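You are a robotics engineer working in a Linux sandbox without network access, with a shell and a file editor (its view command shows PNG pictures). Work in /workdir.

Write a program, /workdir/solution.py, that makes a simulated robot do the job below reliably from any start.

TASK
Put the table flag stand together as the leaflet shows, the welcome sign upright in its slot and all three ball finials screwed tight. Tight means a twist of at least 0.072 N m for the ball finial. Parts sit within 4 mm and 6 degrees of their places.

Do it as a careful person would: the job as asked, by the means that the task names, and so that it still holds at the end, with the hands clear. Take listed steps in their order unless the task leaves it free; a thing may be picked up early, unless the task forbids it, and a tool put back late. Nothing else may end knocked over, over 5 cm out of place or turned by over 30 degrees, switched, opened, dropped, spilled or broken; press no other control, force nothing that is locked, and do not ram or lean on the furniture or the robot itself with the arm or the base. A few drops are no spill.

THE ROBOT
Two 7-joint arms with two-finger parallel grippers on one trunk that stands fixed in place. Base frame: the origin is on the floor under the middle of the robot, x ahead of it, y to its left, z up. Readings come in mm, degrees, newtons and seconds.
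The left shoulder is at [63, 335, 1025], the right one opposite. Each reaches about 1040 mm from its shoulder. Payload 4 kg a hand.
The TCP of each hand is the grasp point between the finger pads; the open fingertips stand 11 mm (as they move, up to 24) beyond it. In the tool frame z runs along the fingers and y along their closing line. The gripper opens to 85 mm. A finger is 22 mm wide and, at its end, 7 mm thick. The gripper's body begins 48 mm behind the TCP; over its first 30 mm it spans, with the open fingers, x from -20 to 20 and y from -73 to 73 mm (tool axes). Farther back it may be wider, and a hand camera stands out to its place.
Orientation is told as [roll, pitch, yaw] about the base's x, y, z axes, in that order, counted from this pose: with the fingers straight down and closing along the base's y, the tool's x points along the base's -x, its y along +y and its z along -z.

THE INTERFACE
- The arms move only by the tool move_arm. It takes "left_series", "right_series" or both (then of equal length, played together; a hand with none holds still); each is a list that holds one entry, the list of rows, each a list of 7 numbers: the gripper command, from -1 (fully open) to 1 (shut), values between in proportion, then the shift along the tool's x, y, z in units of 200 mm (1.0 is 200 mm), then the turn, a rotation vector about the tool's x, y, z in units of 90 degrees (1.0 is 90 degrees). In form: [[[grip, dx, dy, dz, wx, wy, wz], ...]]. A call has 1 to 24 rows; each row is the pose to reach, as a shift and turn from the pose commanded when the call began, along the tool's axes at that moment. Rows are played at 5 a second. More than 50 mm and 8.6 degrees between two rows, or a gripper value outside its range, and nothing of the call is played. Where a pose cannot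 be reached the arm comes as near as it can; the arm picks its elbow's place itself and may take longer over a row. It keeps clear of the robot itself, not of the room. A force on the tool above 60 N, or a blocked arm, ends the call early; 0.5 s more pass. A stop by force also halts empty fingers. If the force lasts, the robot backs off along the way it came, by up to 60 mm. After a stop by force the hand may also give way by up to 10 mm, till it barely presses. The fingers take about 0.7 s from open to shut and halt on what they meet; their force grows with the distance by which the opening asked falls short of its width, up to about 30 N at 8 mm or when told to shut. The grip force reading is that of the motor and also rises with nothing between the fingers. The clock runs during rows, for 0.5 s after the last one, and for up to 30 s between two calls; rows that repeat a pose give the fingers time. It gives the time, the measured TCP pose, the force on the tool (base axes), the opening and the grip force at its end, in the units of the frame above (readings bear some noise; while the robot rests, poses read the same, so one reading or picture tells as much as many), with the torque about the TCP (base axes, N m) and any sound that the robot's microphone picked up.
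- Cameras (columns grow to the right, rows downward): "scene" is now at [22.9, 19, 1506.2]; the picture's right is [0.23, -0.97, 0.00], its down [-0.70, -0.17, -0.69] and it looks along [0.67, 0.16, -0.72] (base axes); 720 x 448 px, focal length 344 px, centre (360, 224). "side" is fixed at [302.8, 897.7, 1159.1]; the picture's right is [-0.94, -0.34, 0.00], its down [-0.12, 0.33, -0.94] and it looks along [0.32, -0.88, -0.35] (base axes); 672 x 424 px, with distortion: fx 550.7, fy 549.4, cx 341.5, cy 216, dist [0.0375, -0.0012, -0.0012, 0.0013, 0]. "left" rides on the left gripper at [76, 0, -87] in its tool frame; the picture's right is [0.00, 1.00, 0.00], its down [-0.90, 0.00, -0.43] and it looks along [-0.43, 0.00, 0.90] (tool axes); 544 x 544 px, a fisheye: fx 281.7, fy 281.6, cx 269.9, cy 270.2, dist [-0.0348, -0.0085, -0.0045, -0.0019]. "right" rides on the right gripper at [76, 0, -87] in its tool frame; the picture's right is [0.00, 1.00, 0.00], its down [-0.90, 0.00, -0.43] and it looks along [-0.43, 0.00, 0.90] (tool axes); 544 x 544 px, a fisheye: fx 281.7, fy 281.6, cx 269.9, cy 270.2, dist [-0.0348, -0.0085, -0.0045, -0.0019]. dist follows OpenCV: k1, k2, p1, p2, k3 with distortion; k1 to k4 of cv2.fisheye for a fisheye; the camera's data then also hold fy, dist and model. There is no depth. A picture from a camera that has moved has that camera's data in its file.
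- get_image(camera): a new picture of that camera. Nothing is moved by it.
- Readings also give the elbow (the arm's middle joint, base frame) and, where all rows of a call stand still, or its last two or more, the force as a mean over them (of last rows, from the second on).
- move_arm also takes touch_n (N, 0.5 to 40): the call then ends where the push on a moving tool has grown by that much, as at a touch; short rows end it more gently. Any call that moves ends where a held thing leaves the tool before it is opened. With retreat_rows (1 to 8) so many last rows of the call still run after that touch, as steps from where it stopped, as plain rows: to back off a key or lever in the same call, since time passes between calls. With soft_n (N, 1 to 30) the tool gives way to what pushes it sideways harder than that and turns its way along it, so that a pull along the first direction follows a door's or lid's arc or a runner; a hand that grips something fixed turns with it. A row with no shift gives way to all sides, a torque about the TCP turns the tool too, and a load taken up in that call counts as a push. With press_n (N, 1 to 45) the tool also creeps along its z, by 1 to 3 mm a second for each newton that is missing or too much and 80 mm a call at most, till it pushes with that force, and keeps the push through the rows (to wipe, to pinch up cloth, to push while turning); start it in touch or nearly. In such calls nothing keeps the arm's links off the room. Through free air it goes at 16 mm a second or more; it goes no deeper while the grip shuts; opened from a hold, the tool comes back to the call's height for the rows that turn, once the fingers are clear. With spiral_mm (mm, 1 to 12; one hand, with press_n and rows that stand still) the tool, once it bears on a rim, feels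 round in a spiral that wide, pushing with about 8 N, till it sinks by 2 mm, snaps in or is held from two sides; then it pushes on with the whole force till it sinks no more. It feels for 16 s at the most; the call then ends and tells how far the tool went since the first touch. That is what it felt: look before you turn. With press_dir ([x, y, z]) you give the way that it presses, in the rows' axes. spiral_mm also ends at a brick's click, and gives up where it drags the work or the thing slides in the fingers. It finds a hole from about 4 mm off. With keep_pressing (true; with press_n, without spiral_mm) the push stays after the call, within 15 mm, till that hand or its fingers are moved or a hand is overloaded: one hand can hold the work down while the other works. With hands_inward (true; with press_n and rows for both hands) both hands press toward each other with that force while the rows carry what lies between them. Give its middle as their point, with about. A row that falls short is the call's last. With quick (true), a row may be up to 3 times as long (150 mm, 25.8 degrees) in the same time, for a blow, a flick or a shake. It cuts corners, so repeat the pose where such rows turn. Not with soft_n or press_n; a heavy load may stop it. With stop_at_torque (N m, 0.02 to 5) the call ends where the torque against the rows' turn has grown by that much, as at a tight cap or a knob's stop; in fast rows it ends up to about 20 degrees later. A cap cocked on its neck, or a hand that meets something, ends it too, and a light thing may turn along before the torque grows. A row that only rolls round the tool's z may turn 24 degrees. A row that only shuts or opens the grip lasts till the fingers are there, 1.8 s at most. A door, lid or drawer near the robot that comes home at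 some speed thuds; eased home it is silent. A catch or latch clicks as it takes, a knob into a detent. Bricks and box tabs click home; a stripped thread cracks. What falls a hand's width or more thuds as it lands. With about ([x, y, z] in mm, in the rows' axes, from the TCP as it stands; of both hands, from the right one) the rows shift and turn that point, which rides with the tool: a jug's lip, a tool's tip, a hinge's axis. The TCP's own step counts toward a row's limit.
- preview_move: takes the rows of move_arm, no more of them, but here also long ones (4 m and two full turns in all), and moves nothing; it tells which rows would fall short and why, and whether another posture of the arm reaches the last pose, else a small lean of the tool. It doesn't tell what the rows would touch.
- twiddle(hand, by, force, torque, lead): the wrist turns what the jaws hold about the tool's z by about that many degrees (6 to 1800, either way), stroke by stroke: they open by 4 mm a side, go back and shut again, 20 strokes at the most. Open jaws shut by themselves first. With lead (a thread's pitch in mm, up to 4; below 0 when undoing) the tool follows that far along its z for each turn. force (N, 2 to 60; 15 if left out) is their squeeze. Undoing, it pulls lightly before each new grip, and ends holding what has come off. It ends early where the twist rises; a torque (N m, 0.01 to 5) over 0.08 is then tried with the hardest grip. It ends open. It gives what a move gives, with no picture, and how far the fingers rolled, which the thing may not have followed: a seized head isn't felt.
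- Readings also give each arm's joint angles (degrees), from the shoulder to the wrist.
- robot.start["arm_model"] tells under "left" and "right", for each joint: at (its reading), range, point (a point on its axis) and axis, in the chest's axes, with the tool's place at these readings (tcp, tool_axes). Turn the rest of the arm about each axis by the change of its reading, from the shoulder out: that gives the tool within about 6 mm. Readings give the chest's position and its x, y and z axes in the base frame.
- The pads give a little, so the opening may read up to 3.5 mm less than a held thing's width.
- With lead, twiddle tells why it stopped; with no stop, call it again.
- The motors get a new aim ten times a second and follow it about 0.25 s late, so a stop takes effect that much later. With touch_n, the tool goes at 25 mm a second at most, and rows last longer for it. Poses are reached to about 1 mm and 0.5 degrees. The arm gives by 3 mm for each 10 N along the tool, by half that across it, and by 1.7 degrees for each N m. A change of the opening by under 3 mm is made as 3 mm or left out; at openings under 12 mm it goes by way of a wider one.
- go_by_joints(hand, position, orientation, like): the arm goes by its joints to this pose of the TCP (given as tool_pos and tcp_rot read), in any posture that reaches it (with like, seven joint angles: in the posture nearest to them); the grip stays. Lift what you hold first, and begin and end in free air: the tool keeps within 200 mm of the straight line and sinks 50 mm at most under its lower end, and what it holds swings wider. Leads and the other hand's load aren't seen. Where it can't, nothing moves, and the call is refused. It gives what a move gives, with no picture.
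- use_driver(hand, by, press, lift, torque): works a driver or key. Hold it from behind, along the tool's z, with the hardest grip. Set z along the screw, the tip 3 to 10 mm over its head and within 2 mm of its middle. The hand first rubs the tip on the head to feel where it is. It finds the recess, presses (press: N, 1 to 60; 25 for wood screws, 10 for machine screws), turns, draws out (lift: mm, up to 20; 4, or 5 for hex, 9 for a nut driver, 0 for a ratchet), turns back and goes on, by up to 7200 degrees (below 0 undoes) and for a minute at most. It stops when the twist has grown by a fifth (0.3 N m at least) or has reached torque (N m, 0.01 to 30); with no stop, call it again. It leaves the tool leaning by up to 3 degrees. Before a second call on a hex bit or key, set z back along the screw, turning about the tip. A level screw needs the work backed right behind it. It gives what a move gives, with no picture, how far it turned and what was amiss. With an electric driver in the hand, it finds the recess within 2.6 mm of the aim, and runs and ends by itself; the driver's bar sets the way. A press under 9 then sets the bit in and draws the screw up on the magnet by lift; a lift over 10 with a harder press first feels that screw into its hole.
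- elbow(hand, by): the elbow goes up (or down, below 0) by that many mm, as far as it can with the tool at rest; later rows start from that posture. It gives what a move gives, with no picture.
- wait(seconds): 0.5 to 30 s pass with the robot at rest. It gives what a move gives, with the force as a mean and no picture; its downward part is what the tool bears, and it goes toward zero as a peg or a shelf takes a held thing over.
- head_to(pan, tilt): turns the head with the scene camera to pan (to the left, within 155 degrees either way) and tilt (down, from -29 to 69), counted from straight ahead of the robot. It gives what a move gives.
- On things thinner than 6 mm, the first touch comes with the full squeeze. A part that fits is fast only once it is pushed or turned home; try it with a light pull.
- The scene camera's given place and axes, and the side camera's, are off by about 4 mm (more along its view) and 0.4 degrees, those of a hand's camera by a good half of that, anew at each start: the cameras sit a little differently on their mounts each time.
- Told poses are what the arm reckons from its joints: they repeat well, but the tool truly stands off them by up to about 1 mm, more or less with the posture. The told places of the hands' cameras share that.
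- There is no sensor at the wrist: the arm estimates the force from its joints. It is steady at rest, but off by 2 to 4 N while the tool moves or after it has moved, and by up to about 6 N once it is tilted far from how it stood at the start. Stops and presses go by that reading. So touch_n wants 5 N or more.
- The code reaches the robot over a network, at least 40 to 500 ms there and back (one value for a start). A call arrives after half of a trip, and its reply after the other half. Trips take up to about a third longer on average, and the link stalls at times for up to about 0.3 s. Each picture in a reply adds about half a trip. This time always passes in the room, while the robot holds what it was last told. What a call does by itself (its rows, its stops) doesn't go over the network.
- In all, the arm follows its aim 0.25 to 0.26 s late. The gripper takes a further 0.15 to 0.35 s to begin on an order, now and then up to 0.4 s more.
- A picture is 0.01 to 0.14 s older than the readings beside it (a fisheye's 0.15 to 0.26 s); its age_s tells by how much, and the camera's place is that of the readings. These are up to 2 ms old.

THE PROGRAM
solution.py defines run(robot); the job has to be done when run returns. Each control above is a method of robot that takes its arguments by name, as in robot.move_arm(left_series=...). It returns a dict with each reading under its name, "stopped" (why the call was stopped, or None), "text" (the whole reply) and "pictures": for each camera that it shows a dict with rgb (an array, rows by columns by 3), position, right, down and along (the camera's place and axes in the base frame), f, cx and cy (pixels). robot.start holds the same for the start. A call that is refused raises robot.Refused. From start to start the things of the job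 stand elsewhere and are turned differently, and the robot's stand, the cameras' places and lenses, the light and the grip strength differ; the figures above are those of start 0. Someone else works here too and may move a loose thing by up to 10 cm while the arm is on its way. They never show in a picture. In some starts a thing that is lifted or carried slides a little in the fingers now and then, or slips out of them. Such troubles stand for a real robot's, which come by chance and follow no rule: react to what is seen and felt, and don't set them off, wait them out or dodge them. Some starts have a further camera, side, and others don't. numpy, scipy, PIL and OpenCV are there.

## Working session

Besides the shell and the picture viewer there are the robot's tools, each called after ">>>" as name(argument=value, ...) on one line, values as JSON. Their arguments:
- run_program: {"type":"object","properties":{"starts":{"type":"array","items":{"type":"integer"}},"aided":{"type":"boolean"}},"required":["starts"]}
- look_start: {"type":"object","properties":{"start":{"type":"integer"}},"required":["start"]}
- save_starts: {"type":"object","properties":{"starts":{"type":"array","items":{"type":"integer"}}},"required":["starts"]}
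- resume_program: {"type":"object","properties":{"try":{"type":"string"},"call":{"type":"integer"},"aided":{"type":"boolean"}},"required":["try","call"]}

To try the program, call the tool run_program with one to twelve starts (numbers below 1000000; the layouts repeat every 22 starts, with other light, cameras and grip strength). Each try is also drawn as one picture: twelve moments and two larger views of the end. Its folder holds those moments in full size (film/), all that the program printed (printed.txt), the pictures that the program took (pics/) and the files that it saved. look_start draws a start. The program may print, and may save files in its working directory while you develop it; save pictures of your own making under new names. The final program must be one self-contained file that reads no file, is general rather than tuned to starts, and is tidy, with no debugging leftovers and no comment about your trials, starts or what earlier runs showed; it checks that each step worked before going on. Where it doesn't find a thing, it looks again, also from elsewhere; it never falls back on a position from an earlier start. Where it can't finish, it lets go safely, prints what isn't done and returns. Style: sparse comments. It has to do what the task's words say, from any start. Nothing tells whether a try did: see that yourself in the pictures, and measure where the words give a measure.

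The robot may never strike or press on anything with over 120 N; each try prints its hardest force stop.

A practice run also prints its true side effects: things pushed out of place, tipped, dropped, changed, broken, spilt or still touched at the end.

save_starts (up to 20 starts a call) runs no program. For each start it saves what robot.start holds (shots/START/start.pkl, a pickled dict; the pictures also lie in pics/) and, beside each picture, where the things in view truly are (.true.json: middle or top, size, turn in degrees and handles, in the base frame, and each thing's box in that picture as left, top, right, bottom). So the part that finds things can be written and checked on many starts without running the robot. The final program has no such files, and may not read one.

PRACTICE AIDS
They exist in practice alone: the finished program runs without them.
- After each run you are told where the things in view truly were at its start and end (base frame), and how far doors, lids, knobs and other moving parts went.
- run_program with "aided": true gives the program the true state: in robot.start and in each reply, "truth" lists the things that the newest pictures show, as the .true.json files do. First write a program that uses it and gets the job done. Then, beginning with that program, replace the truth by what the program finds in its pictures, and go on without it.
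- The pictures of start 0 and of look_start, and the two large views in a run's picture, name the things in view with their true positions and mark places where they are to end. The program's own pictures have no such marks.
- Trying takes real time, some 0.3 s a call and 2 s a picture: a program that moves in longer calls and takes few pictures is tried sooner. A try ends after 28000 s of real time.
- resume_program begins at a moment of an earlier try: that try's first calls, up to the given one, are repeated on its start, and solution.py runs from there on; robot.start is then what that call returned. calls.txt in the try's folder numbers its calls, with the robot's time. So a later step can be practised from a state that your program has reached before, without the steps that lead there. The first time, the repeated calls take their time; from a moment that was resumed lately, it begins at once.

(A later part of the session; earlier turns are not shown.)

```bash
cd /workdir/dev; cat a_core.py b_boxes.py b_shapes.py | cut -c1-200
```

```text
import copy
import itertools
from collections import namedtuple

import cv2
import numpy as np
from scipy.spatial.transform import Rotation

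HANDS = ("left", "right")
X, Y, Z = np.eye(3)
DOWN = np.diag([-1.0, 1.0, -1.0])


# ---------------------------------------------------------------- geometry

def vec(*v):
    return np.array(v, float)


def norm(v):
    return float(np.linalg.norm(v))


def unit(v):
    v = np.asarray(v, float)
    return v / (np.linalg.norm(v, axis=-1, keepdims=True) + 1e-12)


def rot(axis, degrees):
    return Rotation.from_rotvec(unit(axis) * np.radians(degrees)).as_matrix()


def rotvec(R):
    return Rotation.from_matrix(R).as_rotvec(degrees=True)


def from_rotvec(w):
    return Rotation.from_rotvec(np.array(w, float), degrees=True).as_matrix()


def angle(a, b):
    return float(np.degrees(np.arccos(np.clip(unit(a) @ unit(b), -1, 1))))


def heading(v):
    return float(np.degrees(np.arctan2(v[1], v[0])))


def level(degrees):
    return vec(np.cos(np.radians(degrees)), np.sin(np.radians(degrees)), 0)


def wrap(degrees):
    return (degrees + 180) % 360 - 180


def frame(z, x):
    z = unit(z)
    x = unit(x - (x @ z) * z)
    return np.column_stack([x, np.cross(z, x), z])


def pose(p=(0, 0, 0), R=np.eye(3)):
    T = np.eye(4)
    T[:3, :3], T[:3, 3] = R, p
    return T


def inv(T):
    return pose(-T[:3, :3].T @ T[:3, 3], T[:3, :3].T)


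def apply(T, points):
    return np.asarray(points, float) @ T[:3, :3].T + T[:3, 3]


def shifted(T, d):
    out = np.array(T)
    out[..., :3, 3] += d
    return out


def backed(T, distance):
    return shifted(T, -distance * T[..., :3, 2])


def turned(T, R, about):
    return pose(about + R @ (T[:3, 3] - about), R @ T[:3, :3])


def swing(a, b):
    """The shortest turn that takes direction a to b."""
    return rot(np.cross(a, b), angle(a, b))


def blend(A, B, t):
    w = rotvec(A[:3, :3].T @ B[:3, :3])
    return pose(A[:3, 3] + t * (B[:3, 3] - A[:3, 3]), A[:3, :3] @ from_rotvec(t * w))


def gap(A, B):
    return norm(A[:3, 3] - B[:3, 3]), norm(rotvec(A[:3, :3].T @ B[:3, :3]))


def tool_down(camera_heading, lean=0.0, lean_heading=None):
    """Tool axes with the fingers down; a lean swings them toward lean_heading."""
    R = frame(-Z, level(camera_heading))
    way = level(camera_heading if lean_heading is None else lean_heading)
    return rot(np.cross(way, Z), lean) @ R


# -------------------------------------------------------------- kinematics

def spin(axis, q):
    K = np.cross(np.eye(3), axis)
    q = np.radians(q)[:, None, None]
    return np.eye(3) + np.sin(q) * K + (1 - np.cos(q)) * (K @ K)


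class Chain:
    def __init__(self, model, chest):
        P, A = np.array(model["point"], float), unit(model["axis"])
        tcp, axes = np.array(model["tcp"], float), np.array(model["tool_axes"], float)
        for i, q in enumerate(model["at"]):
            R = rot(A[i], -q)
            P[i + 1:] = (P[i + 1:] - P[i]) @ R.T + P[i]
            A[i + 1:] = A[i + 1:] @ R.T
            tcp, axes = R @ (tcp - P[i]) + P[i], axes @ R.T
        self.points, self.axes = P + chest, np.round(A)
        self.tcp, self.tool = tcp + chest, np.round(axes.T)
        self.low, self.high = np.array(model["range"], float).T
        self.sign = self.axes.sum(1)
        self.shoulder = vec(*self.points[0, :2], self.points[1, 2])
        self.upper, self.fore, self.hand = np.diff([*self.points[1::2, 2], self.tcp[2]])

    def forward(self, q):
        n = len(q)
        R, p = np.tile(np.eye(3), (n, 1, 1)), np.tile(self.points[0], (n, 1))
        joints, axes = np.empty((n, 7, 3)), np.empty((n, 7, 3))
        for i, link in enumerate(np.diff([*self.points, self.tcp], axis=0)):
            joints[:, i], axes[:, i] = p, R @ self.axes[i]
            R = R @ spin(self.axes[i], q[:, i])
            p = p + R @ link
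        return p, R @ self.tool, joints, axes

    def refine(self, q, T, rounds=6):
        for i in range(rounds + 1):
            p, R, joints, axes = self.forward(q)
            turn = 0.5 * np.cross(R, T[..., :3, :3], axis=-2).sum(-1)
            err = np.concatenate([T[..., :3, 3] - p, 300 * turn], 1)
            if i < rounds:
                J = np.concatenate([np.cross(axes, p[:, None] - joints), 300 * axes], 2)
                step = J @ np.linalg.solve(J.transpose(0, 2, 1) @ J + 30 * np.eye(6), err[..., None])
                q = np.clip(q + np.clip(np.degrees(step[..., 0]), -15, 15), self.low, self.high)
        return q, np.linalg.norm(err, axis=1)

    def margin(self, q):
        return np.minimum(q - self.low, self.high - q).min(-1)

    def postures(self, T):
        """Joint angles that reach T, over the elbow's swing and both wrist branches."""
        reach = T[:3, 3] - self.hand * T[:3, 2] - self.shoulder
        d = norm(reach)
        if not 330 < d < self.upper + self.fore - 4:
            return np.empty((0, 7))
        F = frame(reach, Z)
        along = (d * d + self.upper ** 2 - self.fore ** 2) / (2 * d)
        around = np.radians(np.arange(-100, 101, 10.0))[:, None]
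        elbow = along * F[:, 2] + np.sqrt(self.upper ** 2 - along ** 2) * (
            np.cos(around) * F[:, 0] + np.sin(around) * F[:, 1])
        q, R = [], np.eye(3)
        for link in (elbow, reach - elbow, np.tile(T[:3, 2], (len(elbow), 1))):
            v = unit((link[:, None] @ R)[:, 0])
            q += [np.degrees(np.arctan2(v[:, 1], v[:, 0])), np.degrees(np.arccos(v[:, 2]))]
            R = R @ spin(Z, q[-2]) @ spin(Y, q[-1])
        x = (T[:3, :3] @ self.tool.T)[:, 0] @ R
        q = np.column_stack(q + [np.degrees(np.arctan2(x[:, 1], x[:, 0]))])
        q = wrap(np.vstack([q, q * [1, 1, 1, 1, 1, -1, 1] + [0, 0, 0, 0, 180, 0, 180]]) * self.sign)
        q = q[self.margin(q) > 0]
        if len(q):
            q, err = self.refine(q, T, 4)
            q = q[(err < 1) & (self.margin(q) > 3)]
        return q


# ------------------------------------------------------------------- boxes

NOTHING = np.empty((0, 4, 4))


def box(x, y, z):
    """An oriented box: a pose whose last row holds the half sizes."""
    low, high = np.sort(np.array([x, y, z], float)).T
    B = pose((low + high) / 2)
    B[3, :3] = (high - low) / 2
    return B


def placed(T, boxes):
    out = np.array(boxes, float).reshape(-1, 4, 4)
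    out[:, :3] = T[:3, :3] @ out[:, :3]
    out[:, :3, 3] += T[:3, 3]
    return out


def grid(*axes):
    return np.stack(np.meshgrid(*axes, indexing="ij"), -1).reshape(-1, len(axes))


def beads(boxes):
    """Spheres (x, y, z, radius) that fill the boxes."""
    out = [np.empty((0, 4))]
    for B in boxes:
        radius = B[3, :3].min()
        room = B[3, :3] - radius
        counts = np.ceil(2 * room / max(1.3 * radius, 6) - 0.05).astype(int) + 1
        P = apply(B, grid(*[np.linspace(-r, r, n) for r, n in zip(room, counts)]))
        out.append(np.column_stack([P, np.full(len(P), radius)]))
    return np.vstack(out)


def carried(T, spheres):
    """The spheres, or points, at each of the poses T."""
    P = spheres[:, :3] @ T[:, :3, :3].transpose(0, 2, 1) + T[:, None, :3, 3]
    return np.concatenate([P, np.broadcast_to(spheres[:, 3:], (*P.shape[:2], spheres.shape[1] - 3))], 2)


def dots(points):
    return np.concatenate([points, 0 * points[..., :1]], -1)


def clearance(spheres, boxes, enough=40.0):
    """Least distance to the boxes for each row of spheres; below 0 inside one."""
    S = spheres.reshape(-1, 4)
    least = np.full(len(S), float(enough))
    for B in boxes:
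        reach = np.abs(B[:3, :3]) @ B[3, :3] + enough
        near = np.flatnonzero(np.abs(S[:, 2] - B[2, 3]) < reach[2] + S[:, 3])
        near = near[(np.abs(S[near, :2] - B[:2, 3]) < reach[:2] + S[near, 3:]).all(1)]
        out = np.abs((S[near, :3] - B[:3, 3]) @ B[:3, :3]) - B[3, :3]
        d = np.linalg.norm(np.maximum(out, 0), axis=1) + np.minimum(out.max(1), 0)
        least[near] = np.minimum(least[near], d - S[near, 3])
    return least.reshape(spheres.shape[:2]).min(1, initial=enough)


def hidden(eye, points, boxes, slack=0.3):
    """Which of the points lie behind a box as seen from eye."""
    R, half = boxes[:, :3, :3], boxes[:, None, 3, :3]
    origin = (eye - boxes[:, None, :3, 3]) @ R
    way = (points - eye) @ R + 1e-9
    a, b = (-half - origin) / way, (half - origin) / way
    enter, leave = np.minimum(a, b).max(2), np.maximum(a, b).min(2)
    end = 1 - slack / np.linalg.norm(points - eye, axis=1)
    return ((enter < leave) & (enter > 0) & (enter < end)).any(0)


def fingertip(opening):
    """How far the fingers end beyond the TCP."""
    return np.sqrt(57.15 ** 2 - (opening / 2 - 4.9) ** 2) - 32.05


def hand_boxes(opening):
    inner, tip = opening / 2, fingertip(opening)
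    outer = 63 + 0.13 * opening
    fingers = [((-11, 11), (inner, inner + 7), (tip - 37, tip)),
               ((-11, 11), (inner, inner + 13), (tip - 44, tip - 6)),
               ((-19, 19), (inner + 2, inner + 31), (tip - 68, tip - 42)),
               ((-19, 19), (inner + 8, (inner + 31 + outer) / 2), (tip - 82, tip - 55)),
               ((-19, 19), (25, outer), (-78 - 0.15 * opening, -52))]
    return np.array([box(x, side * np.array(y), z) for x, y, z in fingers for side in (1, -1)] + [
        box((-20, 20), (-42, 42), (-104, -48)), box((-38, 38), (-38, 38), (-225, -98)),
        box((-47, 47), (-47, 47), (-356, -190)), box((-58, -28), (-20, 20), (-121, -81)),
        box((35, 79), (-46, 46), (-170, -134)), box((35, 68), (-6, 6), (-124, -103)),
        box((65, 99), (-16, 16), (-116, -82))])


def finger_beads(opening):
    boxes = hand_boxes(opening)[:4]
    corners = [apply(B, grid((-1, 1), (-1, 1), (1,)) * B[3, :3]) for B in boxes]
    return np.vstack([beads(boxes), dots(np.vstack(corners))])


def palm_beads(opening):
    return beads(hand_boxes(opening)[4:])


def hand_beads(opening):
    return np.vstack([finger_beads(opening), palm_beads(opening)])


# ------------------------------------------------------------------ shapes

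TABLE = 740.0
UPRIGHT = np.eye(3)
ROLLS = range(0, 360, 15)


def block(x, y, z):
    return grid(x, y, z).astype(float)


def drum(radius, z, x=0.0, y=0.0):
    ring = radius * np.array([level(a) for a in range(0, 360, 12)])
    return np.vstack([ring + (x, y, height) for height in z])


def ball(radius, z):
    return np.vstack([drum(radius * np.cos(a), [z + radius * np.sin(a)]) for a in np.linspace(-1.5, 1.5, 17)])


def diamond(half_x, half_z, y):
    return vec((-half_x, 0, 0), (0, 0, half_z), (half_x, 0, 0), (0, 0, -half_z)) + (36, y, 0)


class Shape:
    """Convex solids and flat marks for the edge fit, coloured probes for the search.

    rests lists the ways it can stand or lie, as (axes, height of the origin over the table);
    play is how far it may be off such a rest, in mm and degrees. Edges under floor lie in shadow.
    """

    def __init__(self, solids, probes=(), rests=(), marks=(), play=(0.5, 0.1), floor=-np.inf):
        self.solids, self.probes, self.rests, self.marks = solids, probes, rests, marks
        self.play, self.floor = play, floor
        self.boxes = np.array([box(*zip(V.min(0), V.max(0))) for _, V in solids])
        self.corners = np.vstack([V for _, V in solids])
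        self.middle = (self.corners.min(0) + self.corners.max(0)) / 2
        self.grasps = []


class Grasps:
    """Ways to pinch a shape at one width, each given as (point, closing line, approach, depth, cost).

    The fingertips end depth past the point; bite is the least that they must reach below it
    where a surface is in their way. The hand camera is best on the side that camera points to.
    With a slew, the fingers come in that many degrees askew and turn the thing as they shut.
    """

    def __init__(self, shape, width, opening, ways, camera, bite=6.0, shut=0.0, slews=()):
        self.width, self.opening, self.bite, self.shut, self.slew = width, opening, bite, shut, 0.0
        rows = [(pose(point - (fingertip(width) - depth) * unit(z), frame(z, side * np.cross(y, z))), depth, cost)
                for point, y, z, depth, cost in ways for side in (1, -1)]
        T, depth, cost = map(np.array, zip(*rows))
        hand, body = hand_boxes(width + 2), np.vstack([beads(shape.boxes), dots(shape.corners)])
        hand[:, 3, 0] += 1.5
        free = clearance(carried(np.linalg.inv(T), body), hand, 2) > -1
        self.T, self.depth, self.cost = T[free], depth[free], (cost - T[:, :3, 0] @ camera)[free]
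        shape.grasps.append(self)
        for slew, side in grid(slews, (1, -1)):
            askew = copy.copy(self)
            askew.slew, askew.opening = side * slew, opening + 0.5 * slew
            shape.grasps.append(askew)


def around_axis(heights, slopes, best):
    return [(height * Z, level(roll + 90), rot(level(roll + 90), -slope) @ -Z, 11, abs(slope - best) / 30)
            for height in heights for slope in slopes for roll in ROLLS]


def base_shape():
    return Shape(
        [("white", block((-120, 120), (-37.5, 37.5), (0, 8))), ("white", block((-120, 120), (-9.5, 37.5), (8, 30))),
         ("brass", block((-53.2, 53.2), (-29.8, -19.6), (8, 16)))],
        [("white", grid((-112, -60, -30, 30, 60, 112), (-3, 31), (30,))),
         ("white", grid((-110, -75, 75, 110), (-31,), (8,))),
         ("-white", np.vstack([grid((-135, 135), (-25, 0, 25), (15,)), grid((-100, 0, 100), (-50, 55), (15,))])),
         ("brass", grid((-40, 0, 40), (-29, -21), (15,)))],
        [(UPRIGHT, 0)],
        [("crease", block((-120, 120), y, (z,))) for y, z in (((-37.8, -9.5), 8), ((-9.5, 37.4), 30))]
        + [("dark", drum(4.7, [30.0], *hole[:2])) for hole in HOLES], floor=1)


def sign_shape():
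    shape = Shape(
        [("blue", block((-49.7, 49.7), (-1.9, 1.9), (0, 36)))],
        [("blue", np.vstack([grid(np.linspace(-46, 46, 7), (0,), (29, 34)), grid((-47, 47), (0,), (12, 21))])),
         ("-blue", np.vstack([grid((-57, 57), (0,), (12, 30)), grid((-35, 0, 35), (-9, 9), (44,))]))],
        [(UPRIGHT, 8), (rot(X, 90), 2)], play=(1, 1))
    Grasps(shape, 4, 12, [(vec(x, 0, z), Y, rot(Y, lean) @ -Z, 7, abs(x) / 25 + abs(lean) / 40 + z / 4)
                          for x in (-40, -20, 0, 20, 40) for z in (26, 30, 34) for lean in range(-75, 76, 15)], 0 * Z)
    return shape


def mast_shape(extra):
    steps = [(8.9, 21, 25), (6, 25, 75 + extra), (3.4, 75 + extra, 127 + extra), (2.35, 127 + extra, 137 + extra)]
    pin = np.vstack([drum(3.9, [0]), drum(4.7, (1, 21))])
    shape = Shape([("brass", pin)] + [("brass", drum(r, z)) for r, *z in steps],
                  [("brass", grid((0,), (0,), np.linspace(24, 130 + extra, 14))),
                   ("-brass", grid((0,), (0,), (150 + extra, 160 + extra, 170 + extra)))],
                  [(UPRIGHT, 7), (rot(Y, 94), 10)], play=(1, 1.5))
    Grasps(shape, 12, 26, around_axis([58], (35, 45, 60, 75, 90, 105), 45), -1.5 * Z, bite=5)
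    return shape


def finial_shape():
    shape = Shape(
        [("brass", drum(7, (0, 8))), ("brass", drum(8.4, (8, 13.4))), ("brass", ball(8.9, BALL))],
        [("brass", np.vstack([grid((0,), (-4, 4), (2, 8)), grid((0,), (-6.5, 0, 6.5), (13, 21)), [(0, 0, 27)]])),
         ("-brass", np.vstack([grid((0,), (-10, 10), (1, 5)), grid((0,), (-13, 13), (21,)), -6 * Z, 35 * Z]))],
        [(rot(Y, 88), 8)], play=(0.7, 3))
    Grasps(shape, 18, 28, around_axis([BALL], (45, 60, 75, 90, 105, 120, 135), 60), -Z, slews=(15, 30))
    return shape


def flag_shape(colour, mark):
    halves = [np.array([(x, y, s * z) for x, z in ((6, 0), (66, 0), (77.6, 27.5), (6, 27.5)) for y in (-0.8, 0.8)])
              for s in (1, -1)]
    cloth = (colour, np.vstack([grid((0, 14, 58), (0,), (-22, 0, 22)), grid((36, 70), (0,), (-23, 23)),
                                grid((0,), (-5, 5), (-22, 22))]))
    emblem = (mark, diamond(10.5, 12, 0))
    around = ("-" + colour, np.vstack([grid((-13,), (0,), (-15, 15)), grid((15, 65), (0,), (-35, 35)), [(76, 0, 0)]]))
    shape = Shape([(colour, drum(7, (-27.5, 27.5)))] + [(colour, half) for half in halves],
                  [emblem, cloth, around] if colour == "white" else [cloth, emblem, around],
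                  [(UPRIGHT, 27.5), (UPRIGHT, 41.5), (rot(Y, 4.7) @ rot(X, 90), 7), (rot(X, 90), 17)],
                  [(c, diamond(*size, y)) for c, size in ((mark, (14.3, 16.4)), ("-" + mark, (6.2, 7.1)))
                   for y in (-0.85, 0.85)], play=(5, 10))
    both = (1, -1)
    Grasps(shape, 1.6, 16, [(vec(x, 0, 17 * s), Y, rot(Y, lean) @ Z * -s, 9, x / 30 + abs(lean) / 40)
                            for x in (23, 30, 44) for s in both for lean in range(-75, 76, 15)]
           + [(vec(59 + abs(z) / 3, 0, z), Y, rot(Y, lean) @ -X, 9, 7 + abs(lean) / 40)
              for z in (-18, -9, 0, 9, 18) for lean in range(-60, 61, 15)],
           -0.7 * X, slews=(15, 30))
    Grasps(shape, 55, 63, [(vec(x, 0, 0), Z, rot(Z, lean) @ Y * s, 8, x / 10 + abs(lean) / 12)
                           for x in (21, 26, 32, 40) for s in both for lean in range(-50, 51, 10)],
           -0.7 * X, bite=2.8, shut=47, slews=(15, 30))
    Grasps(shape, 14, 20, [(vec(0, 0, z), rot(Z, s * tilt) @ X, rot(Z, s * tilt) @ rot(X, lean) @ Y * -s,
                            (tilt / 8 - 11 * abs(np.sin(np.radians(lean)))) / np.cos(np.radians(lean)),
                            7 + abs(lean) / 15 + abs(tilt - 20) / 10 + abs(z) / 15)
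                           for z in (-12, 0, 12) for s in both for tilt in (15, 20, 30, 45)
                           for lean in range(-30, 31, 15)], 0 * Z, bite=1.5, slews=(15,))
    return shape


def flag_holder_shape():
    inside = np.vstack([grid((-47, 47), np.linspace(-95, 95, 5), (14,)), grid((-24, 0, 24), (-95, 95), (14,))])
    outside = inside + 13 * np.sign(inside) * (np.abs(inside) == (47, 95, -1))
    pegs = [("peg", drum(3, (14, 42), -34, y)) for y in (-70, 0, 70)]
    return Shape([("board", block((-52.5, 52.5), (-100, 100), (0, 14))), *pegs],
                 [("board", inside), ("-board", outside)], [(UPRIGHT, 0)])


def leaflet_shape():
    R = rot(X, -25)
    shape = Shape([("white", block((-210, 210), (0, 2), (0, 294)) @ R.T)],
                  [("white", np.vstack([grid(np.linspace(-200, 200, 9), (0,), (6, 20)),
                                        grid((-203, 203), (0,), (50, 90, 130))]) @ R.T),
                   ("-white", np.vstack([grid((-222, 222), (0,), (10, 50, 90)) @ R.T,
                                         grid(np.linspace(-200, 200, 7), (-12,), (0,))]))],
                  [(UPRIGHT, 0)], play=(0.5, 0.5))
    shape.boxes = placed(pose(R=R), box((-210, 210), (0, 250), (0, 294)))
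    return shape


HOLES = [vec(x, 14.1, 30) for x in (-90, 0, 90)]
SLOT = vec(0, -24.7, 16)
BALL = 21.0
# Under the mast's top: the middle of the flag's sleeve, and the foot of a finial that is set on
SLEEVE, ENGAGED = 34.5, 2.0
THREAD, PITCH = 5.0, 0.8
BASE, SIGN, FINIAL, LEAFLET = base_shape(), sign_shape(), finial_shape(), leaflet_shape()
SHORT_MAST, TALL_MAST, FLAG_HOLDER = mast_shape(0), mast_shape(35), flag_holder_shape()
PINK_FLAG, RED_FLAG, WHITE_FLAG = flag_shape("pink", "white"), flag_shape("red", "white"), flag_shape("white", "blue")
SIGN_HOLDER = Shape([("board", block((-60, 60), (-18, 18), (0, 8))), ("board", block((-55, 55), (-7, 7), (8, 16)))])
MAST_HOLDER = Shape([("board", block((-100, 100), (-35, 35), (0, 28)))])


class Part:
    """A thing on the table, or riding on a host: another part or a hand."""

    def __init__(self, name, shape, T=None):
        self.name, self.shape, self.host, self.local = name, shape, None, T

    @property
    def T(self):
        return self.host.T @ self.local if self.host else self.local

    @T.setter
    def T(self, T):
        self.local = inv(self.host.T) @ T if self.host else T

    def rides_on(self, other):
        return self is other or isinstance(self.host, Part) and self.host.rides_on(other)

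    def hand_to(self, host):
        T, self.host = self.T, host
        self.T = T

    @property
    def boxes(self):
        return NOTHING if self.local is None else placed(self.T, self.shape.boxes)

    @property
    def middle(self):
        return apply(self.T, self.shape.middle)


def top_of(mast):
    return mast.shape.corners[:, 2].max()
```

```bash
cd /workdir/dev; cat c_vision.py
```

```text
# ------------------------------------------------------------------ vision

AREA = vec((470, -430), (1000, 640))
# log(red / green) and log(green / blue), counted from those of the table's wood
HUES = {"wood": (0.01, 0.05), "white": (-0.14, -0.18), "brass": (0.15, 0.58), "red": (0.75, -0.06),
        "pink": (0.28, -0.33), "blue": (-0.46, -0.5)}


def ramp(v, low, high):
    return np.clip((v - low) / (high - low), 0, 1)


def in_area(P):
    return ((P[..., :2] > AREA[0]) & (P[..., :2] < AREA[1])).all(-1)


class Picture:
    """A hand camera's picture; blockers are the robot's own boxes in it."""

    def __init__(self, data, tool, blockers):
        self.tool, self.blockers, self.told = tool, blockers, vec(*data["position"])
        self.eye, self.axes = self.told, np.column_stack([data[k] for k in ("right", "down", "along")])
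        self.f, self.centre, self.dist = data["f"], vec(data["cx"], data["cy"]), data["dist"]
        self.rgb = cv2.GaussianBlur(np.float32(data["rgb"]), (0, 0), 0.7)
        r, g, b = np.log(self.rgb + 6).transpose(2, 0, 1)
        self.tones = np.dstack([r - g, g - b, g])
        self.pixels = grid(np.arange(2, self.rgb.shape[0], 4), np.arange(2, self.rgb.shape[1], 4))[:, ::-1]
        self.rays = self.ray(self.pixels)
        self.open = np.linalg.norm(self.pixels - self.centre, axis=1) < 1.02 * self.f
        self.maps = {}
        self.mask(blockers)

    def mask(self, boxes):
        """Counts the pixels that show these boxes as unseen."""
        self.open = self.open & ~hidden(self.eye, self.eye + 2000 * self.rays, boxes)
        self.free = np.kron(self.open.reshape(self.rgb.shape[0] // 4, -1), np.ones((4, 4), bool))
        self.free[[0, -1]] = self.free[:, [0, -1]] = False
        return self

    def bend(self, theta):
        return theta * (1 + theta ** 2 * np.polyval(self.dist[::-1], theta ** 2))

    def project(self, P):
        d = (P - self.eye) @ self.axes
        r = np.hypot(d[..., 0], d[..., 1]) + 1e-9
        theta = np.minimum(np.arctan2(r, d[..., 2]), 1.4)
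        return self.centre + d[..., :2] * (self.f * self.bend(theta) / r)[..., None]

    def ray(self, uv):
        d = (uv - self.centre) / self.f
        angles = np.linspace(0, 1.4, 100)
        theta = np.interp(np.linalg.norm(d, axis=1), self.bend(angles), angles)[:, None]
        return np.hstack([unit(d) * np.sin(theta), np.cos(theta)]) @ self.axes.T

    def at_height(self, rays, z):
        return self.eye + rays * ((z - self.eye[2]) / np.minimum(rays[:, 2], -1e-3))[:, None]

    def index(self, uv):
        u, v = np.moveaxis(np.clip(np.rint(uv), 0, vec(*self.free.shape[::-1]) - 1).astype(int), -1, 0)
        return v, u

    def table_tones(self):
        tones = self.tones[self.index(self.pixels[self.open & in_area(self.at_height(self.rays, TABLE))])]
        return tones[np.linalg.norm(tones[:, :2] - np.median(tones[:, :2], 0), axis=1) < 0.08]

    def develop(self, wood, lens_offset):
        self.eye = self.told + self.tool[:3, :3] @ lens_offset
        a, b, light = (self.tones - np.float32(wood)).transpose(2, 0, 1)
        distance = np.array([np.hypot(a - hue[0], b - hue[1]) for hue in HUES.values()])
        weight = np.exp((distance.min(0) - distance) / 0.07)
        maps = dict(zip(HUES, weight / weight.sum(0)))
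        maps["white"] *= ramp(light, -0.9, -0.45)
        maps["dark"] = ramp(-light, 0.25, 0.85)
        maps["board"] = cv2.GaussianBlur(maps["wood"] * ramp(light + 3 * b, -0.4, 0.8), (0, 0), 1)
        maps["peg"] = ramp(-light, -0.4, 0.6)
        self.maps = maps

    def shade(self, colour, uv, exact=False):
        image = self.maps[colour.lstrip("-")]
        value = sample(image, uv) if exact else image[self.index(uv)]
        return 1 - value if colour[0] == "-" else value


def sample(image, uv):
    return cv2.remap(image, np.float32(uv), None, cv2.INTER_LINEAR, borderMode=cv2.BORDER_REPLICATE)


def agreement(colour, P, pictures, unseen=0.0):
    total, count = 0.3 * unseen, 0.3
    for picture in pictures:
        uv = picture.project(P)
        free = picture.free[picture.index(uv)]
        total, count = total + free * picture.shade(colour, uv), count + free
    return total / count


def likeness(shape, poses, pictures, unseen=0.0):
    """How well the colours at the shape's probes suit each of the poses, from 0 to 1."""
    scores = [agreement(colour, carried(poses, probes), pictures, unseen).mean(1) for colour, probes in shape.probes]
    return scores[0] ** 0.8 * np.prod(np.add(scores[1:], 0.15) / 1.15, 0) ** 0.7


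def scatter(shape, poses, sigma, rng):
    """The poses, shaken about the shape's middle by sigma (x, y, z, and turns about them)."""
    noise = rng.normal(0, sigma, (len(poses), 6))
    out = poses.copy()
    out[:, :3, :3] = from_rotvec(noise[:, 3:]) @ poses[:, :3, :3]
    out[:, :3, 3] += noise[:, :3] + (poses[:, :3, :3] - out[:, :3, :3]) @ shape.middle
    return out


def guesses(shape, pictures, scenery, rng, count):
    """Resting poses that put one of the shape's probes where the pictures agree on its colour."""
    colour, probes = shape.probes[0]
    rests = np.array([pose((0, 0, TABLE + z), R) for R, z in shape.rests])
    T = scatter(shape, rests[rng.integers(len(rests), size=600)], vec(0, 0, *shape.play, shape.play[1], 0) / 2, rng)
    pins = carried(T, probes)[np.arange(len(T)), rng.integers(len(probes), size=len(T))]
    which, spots = [np.empty(0, int)], [np.empty((0, 3))]
    for picture in pictures:
        rays = picture.rays[picture.open & (picture.shade(colour, picture.pixels) > 0.5)]
        if len(rays):
            which.append(rng.integers(len(T), size=3000))
            spots.append(picture.at_height(rays[rng.integers(len(rays), size=3000)], pins[which[-1], 2]))
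    which, spots = np.concatenate(which), np.vstack(spots)
    possible = in_area(spots) & (clearance(dots(spots[:, None]), scenery, 4) > 3)
    weight = possible * agreement(colour, spots, pictures) ** 3
    if weight.sum() < 1:
        return NOTHING
    _, cell, crowd = np.unique(np.floor(spots / 20), axis=0, return_inverse=True, return_counts=True)
    weight /= crowd[cell] + 10
    chosen = rng.choice(len(spots), count, p=weight / weight.sum())
    turns = np.tile(np.eye(4), (count, 1, 1))
    turns[:, :3, :3], turns[:, :3, 3] = spin(Z, rng.uniform(0, 360, count)), spots[chosen]
    return turns @ shifted(T[which[chosen]], -pins[which[chosen]])


def distinct(shape, poses, scores, apart, count):
    """Indices of the best poses that differ from each other by more than apart."""
    marks = carried(poses, shape.probes[0][1][[0, -1]])
    keep, left = [], np.argsort(-scores)
    while len(left) and len(keep) < count:
        keep.append(left[0])
        left = left[np.linalg.norm(marks[left] - marks[left[0]], axis=2).max(1) > apart]
    return keep


def climb(shape, poses, pictures, sigma, rng, count):
    """The count best distinct poses, each improved by shrinking random steps."""
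    scores = likeness(shape, poses, pictures)
    for scale, keep in zip((1, 0.8, 0.6, 0.45, 0.3, 0.2, 0.12), (10, 8, 6, 4, 3, 2, 2)):
        best = distinct(shape, poses, scores, 10, keep * count)
        poses = np.repeat(poses[best], 240 // keep, 0)
        poses = scatter(shape, poses, scale * sigma * (np.arange(len(poses)) % (240 // keep) > 0)[:, None], rng)
        scores = likeness(shape, poses, pictures).reshape(len(best), -1)
        poses, scores = poses[scores.argmax(1) + scores.shape[1] * np.arange(len(best))], scores.max(1)
    return poses[distinct(shape, poses, scores, 10, count)]


def outline(shape, eye, spacing):
    """The shape's visible edges as (colour, points, tangents, outward normals) in its own frame."""
    pieces, cones, out = [*shape.solids, *shape.marks], [], []
    for _, V in pieces:
        W = (V - eye) @ frame(V.mean(0) - eye, vec(0.6, 0.5, 0.4))
        ring = V[cv2.convexHull(np.float32(100 * W[:, :2] / np.maximum(W[:, 2:], 1)), returnPoints=False).ravel()]
        edge = np.roll(ring, -1, 0) - ring
        cones.append((ring, edge, np.cross(edge, unit(ring - eye))))
    for i, ((colour, _), (ring, edge, normal)) in enumerate(zip(pieces, cones)):
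        length = np.linalg.norm(normal, axis=1) + 1e-9
        ends = np.cumsum(length)
        at = np.arange(spacing / 2, ends[-1], spacing)
        k = np.searchsorted(ends, at)
        P, N = ring[k] + edge[k] * (1 - (ends[k] - at) / length[k])[:, None], unit(normal[k])
        keep = ~hidden(eye, P, shape.boxes[[c != colour or i >= len(shape.solids) for c, _ in shape.solids]])
        keep &= P[:, 2] > shape.floor
        for j, (c, _) in enumerate(shape.solids):
            if c == colour and j != i:
                keep &= ((P + 0.5 * N - eye) @ cones[j][2].T > 0).any(1)
        if keep.any():
            out.append((colour, P[keep], unit(edge[k][keep]), N[keep]))
    return out


def edges(picture, part, blockers, reach):
    """Rows of (point, pixels per mm across the edge, pixels to the edge found, its strength)."""
    eye = apply(inv(part.T), picture.eye)
    steps = np.arange(-reach - 2, reach + 2.01, 0.5)
    rows = [np.empty((0, 8))]
    for colour, P, T, N in outline(part.shape, eye, 3.5 * norm(eye - part.shape.middle) / picture.f):
        P, T, N = apply(part.T, P), T @ part.T[:3, :3].T, N @ part.T[:3, :3].T
        uv = picture.project(P)
        seen = picture.free[picture.index(uv)] & ~hidden(picture.eye, P, blockers) & (P[:, 2] > TABLE - 3)
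        if not seen.any():
            continue
        P, T, N, uv = P[seen], T[seen], N[seen], uv[seen]
        across = unit((picture.project(P + 0.1 * T) - uv) @ [[0, 1], [-1, 0]])
        gain = 10 * ((picture.project(P + 0.1 * N) - uv) * across).sum(1, keepdims=True)
        line = uv[:, None] + steps[:, None] * (across * np.sign(gain))[:, None]
        rgb, gate = sample(picture.rgb, line), 0.6
        if colour != "crease":
            shade = picture.shade(colour, line, True)
            gate = np.clip(0.3 + shade[:, :-6] - shade[:, 6:], 0, 1)
        contrast = np.linalg.norm(rgb[:, 2:-4] - rgb[:, 4:-2], axis=2) / (rgb.mean((1, 2))[:, None] + 30)
        response = np.sqrt(contrast) * gate
        k = 1 + (response[:, 1:-1] / (1 + (steps[4:-4] / (1.5 * reach)) ** 2)).argmax(1)
        before, peak, after = (response[np.arange(len(P)), k + d] for d in (-1, 0, 1))
        offset = steps[k + 3] + 0.25 * np.clip((after - before) / (2 * peak - before - after + 1e-6), -1, 1)
        strength = np.minimum(peak / 0.3, 1) * (peak >= np.maximum(before, after))
        rows.append(np.column_stack([P, N * np.abs(gain), offset, strength]))
    return np.vstack(rows)


def fit(parts, priors, pictures, scenery, reaches=(8, 6, 4, 3, 2, 2), play=(0.2, 1.5)):
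    """Fits the parts' poses on their hosts to the edges; a prior is (frame, sigma along and about its axes).

    play is how far the first picture's camera, and each other one, may be off its place. Blur may widen or
    narrow an outline, so that is left free too. Returns, for each part and picture, how many edge points
    were in view and how well they matched.
    """
    starts, eyes = [(part.local, part.T) for part in parts], [picture.eye for picture in pictures]
    shape, n = (len(parts), len(pictures)), 6 * len(parts)
    m = n + 3 * len(pictures)
    sigma = np.concatenate([s for _, s in priors] + [[play[j > 0]] * 3 for j in range(len(pictures))]
                           + [np.full(np.prod(shape), 0.5)]) + 1e-3
    x = np.zeros(len(sigma))
    for reach in reaches:
        found, J = [], []
        for part in parts:
            others = [scenery] + [other.boxes for other in parts if other is not part]
            for j, picture in enumerate(pictures):
                rows = edges(picture, part, np.concatenate(others + [picture.blockers]), reach)
                A = np.zeros((len(rows), len(x)))
                for i, (F, _) in enumerate(priors):
                    if part.rides_on(parts[i]):
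                        moment = np.radians(np.cross(rows[:, :3] - apply(F, x[6 * i:6 * i + 3]), rows[:, 3:6]))
                        A[:, 6 * i:6 * i + 6] = np.hstack([rows[:, 3:6] @ F[:3, :3], moment @ F[:3, :3]])
                A[:, n + 3 * j:n + 3 * j + 3] = -rows[:, 3:6]
                A[:, m + len(J)] = 1
                found.append(rows[:, 6:])
                J.append(A)
        J, (offset, strength) = np.vstack(J), np.vstack(found).T
        step = np.zeros(len(x))
        for scale in np.geomspace(reach, reach / 3, 5):
            weight = strength ** 2 / (1 + ((offset - J @ step) / scale) ** 2) ** 2 / 1.5 ** 2
            step = np.linalg.solve((J.T * weight) @ J + np.diag(sigma ** -2), J.T @ (weight * offset) - x / sigma ** 2)
        x[:m] += step[:m]
        for part, (F, _), (local, T), move in zip(parts, priors, starts, x[:n].reshape(-1, 6)):
            part.local = local @ inv(T) @ F @ pose(move[:3], from_rotvec(move[3:])) @ inv(F) @ T
        for j, picture in enumerate(pictures):
            picture.eye = eyes[j] + x[n + 3 * j:n + 3 * j + 3]
    for picture, eye in zip(pictures, eyes):
        picture.eye = eye
    match = np.split(strength / (1 + (offset - J @ step) ** 4), np.cumsum([len(f) for f in found])[:-1])
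    return np.reshape([len(k) for k in match], shape), np.reshape([k.sum() for k in match], shape)


def presence(part, pictures, scenery):
    """The share of the part's unhidden probes that show its colour; 1 if too few are in view."""
    colour, probes = next(group for group in part.shape.probes if group[0] == part.shape.solids[0][0])
    P, shades = apply(part.T, probes), []
    for picture in pictures:
        uv = picture.project(P)
        seen = picture.free[picture.index(uv)] & ~hidden(picture.eye, P, scenery)
        nearby = [picture.shade(colour, uv[seen] + d) for d in grid((-3, 0, 3), (-3, 0, 3))]
        shades += list(np.max(nearby, 0))
    return np.mean(shades) if len(shades) >= 0.7 * len(probes) else 1.0


def rate(shape, T, pictures, masked, scenery, slack=1.0):
    """Fits a loose part from pose T; gives how well the pictures bear it out, from 0 to 1, and the pose."""
    part = Part("", shape, T)
    near = np.argsort([norm(picture.eye - part.middle) for picture in pictures])[:6]
    prior = pose(part.middle), vec(10, 10, *slack * np.repeat(shape.play, (1, 2)), 15)
    seen, matched = fit([part], [prior], [pictures[i] for i in near], scenery, (5, 3, 2, 2), (0.8, 0.8))
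    quality = matched.sum() / (seen.sum() + 15) * likeness(shape, part.T[None], [masked[i] for i in near], 0.6)[0]
    return np.sqrt(quality) * (clearance(dots(part.middle[None, None]), scenery, 1)[0] > -2), part.T


def search(shape, pictures, scenery, decoys, rng, count=1, slack=1.0, hints=()):
    """Where such parts rest, as (quality, pose), the best first; decoys are known things of their colours."""
    lift, tilt = np.multiply(shape.play, slack)
    masked = [copy.copy(picture).mask(decoys) for picture in pictures]
    poses = guesses(shape, masked, scenery, rng, 5000)
    if len(poses):
        poses = climb(shape, poses, masked, vec(6, 6, lift, tilt, tilt, 12), rng, 2 + 2 * count)
    found, best = [rate(shape, T, pictures, masked, scenery, slack) for T in (*poses, *hints)], []
    for quality, T in sorted(found, key=lambda f: -f[0]):
        if quality > 0.12 and all(norm(apply(T, shape.middle) - apply(B, shape.middle)) > 15 for _, B in best):
            best.append((quality, T))
    return best


def realigned(part, prior, pictures, scenery, rng):
    """The pose, well beyond the prior's range if need be, whose outline best follows its colour's border."""
    (F, sigma), best, rims = prior, np.zeros(6), []
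    for picture in pictures:
        eye = apply(inv(part.T), picture.eye)
        pixel = norm(eye - part.shape.middle) / picture.f
        for colour, P, _, N in outline(part.shape, eye, 5 * pixel):
            seen = ~hidden(picture.eye, apply(part.T, P), np.concatenate([scenery, picture.blockers]))
            if colour != "crease":
                rims.append((picture, colour, P[seen], pixel * N[seen]))
    for scale, width in ((2.5, 4), (1.2, 3), (0.6, 2), (0.3, 1.5)):
        x = np.vstack([best, best + rng.normal(0, scale, (400, 6))])
        moves = np.tile(np.eye(4), (len(x), 1, 1))
        moves[:, :3, 3], moves[:, :3, :3] = x[:, :3] * sigma[:3], from_rotvec(x[:, 3:] * sigma[3:])
        poses, score = F @ moves @ inv(F) @ part.T, -0.1 * (x ** 2).sum(1)
        for picture, colour, P, N in rims:
            inner, outer = (picture.project(carried(poses, P + side * width * N)) for side in (-1, 1))
            step = picture.shade(colour, inner) - picture.shade(colour, outer)
            score += (step * picture.free[picture.index(inner)]).sum(1)
        best = x[score.argmax()]
    return poses[score.argmax()]


def swivelled(flag, pictures, scenery):
    """The flag's pose, turned about its sleeve if its edges and colours fit clearly better so."""
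    def support(T):
        part = Part("", flag.shape, T)
        rows = np.vstack([edges(picture, part, np.concatenate([scenery, picture.blockers]), 5) for picture in pictures])
        return (rows[:, 7] / (1 + (rows[:, 6] / 2.5) ** 4) - 0.4).sum()

    turns = np.arange(-180, 180, 4)
    poses = flag.T @ np.array([pose(R=rot(Z, turn)) for turn in turns])
    scores = 100 * likeness(flag.shape, poses, pictures, 0.5) + [*map(support, poses)]
    return poses[(scores + 6 * (turns == 0) - np.abs(turns) / 30).argmax()]


def track(parts, priors, pictures, scenery, doubted=None, other=None):
    """Fits the parts, and again with the doubted one at another pose, which is kept if it is clearly better."""
    starts = [part.local for part in parts]
    seen, matched = fit(parts, priors, pictures, scenery)
    if doubted:
        first, moved = [part.local for part in parts], [part.rides_on(doubted) for part in parts]
        for part, local in zip(parts, starts):
            part.local = local
        doubted.T = other
        seen_there, matched_there = fit(parts, priors, pictures, scenery, (5, 4, 3, 2, 2))
        if (matched_there - matched)[moved].sum() > 5 + 0.2 * max(0, (seen_there - seen)[moved].sum()):
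            return seen_there, matched_there
        for part, local in zip(parts, first):
            part.local = local
    return seen, matched


def lens_offset(pictures, opening):
    """How far the camera sits off its told place, from where it sees the open fingers' pads."""
    pads = Shape([("dark", vec((-11, 0, 0), (8, 0, 0), (-11, 0, -30)) + (0, side * opening / 2, fingertip(opening)))
                  for side in (1, -1)])
    rows = []
    for picture in map(copy.copy, pictures):
        picture.blockers, picture.free = NOTHING, np.ones_like(picture.free)
        part = Part("", pads, picture.tool)
        _, matched = fit([part], [(picture.tool, vec(5, 5, 5, 0, 0, 0))], [picture], NOTHING, (12, 8, 5, 3, 2, 2))
        rows.append((matched.sum(), *-(inv(picture.tool) @ part.T)[:3, 3]))
    return np.median(sorted(rows)[len(rows) // 3:], 0)[1:]
```

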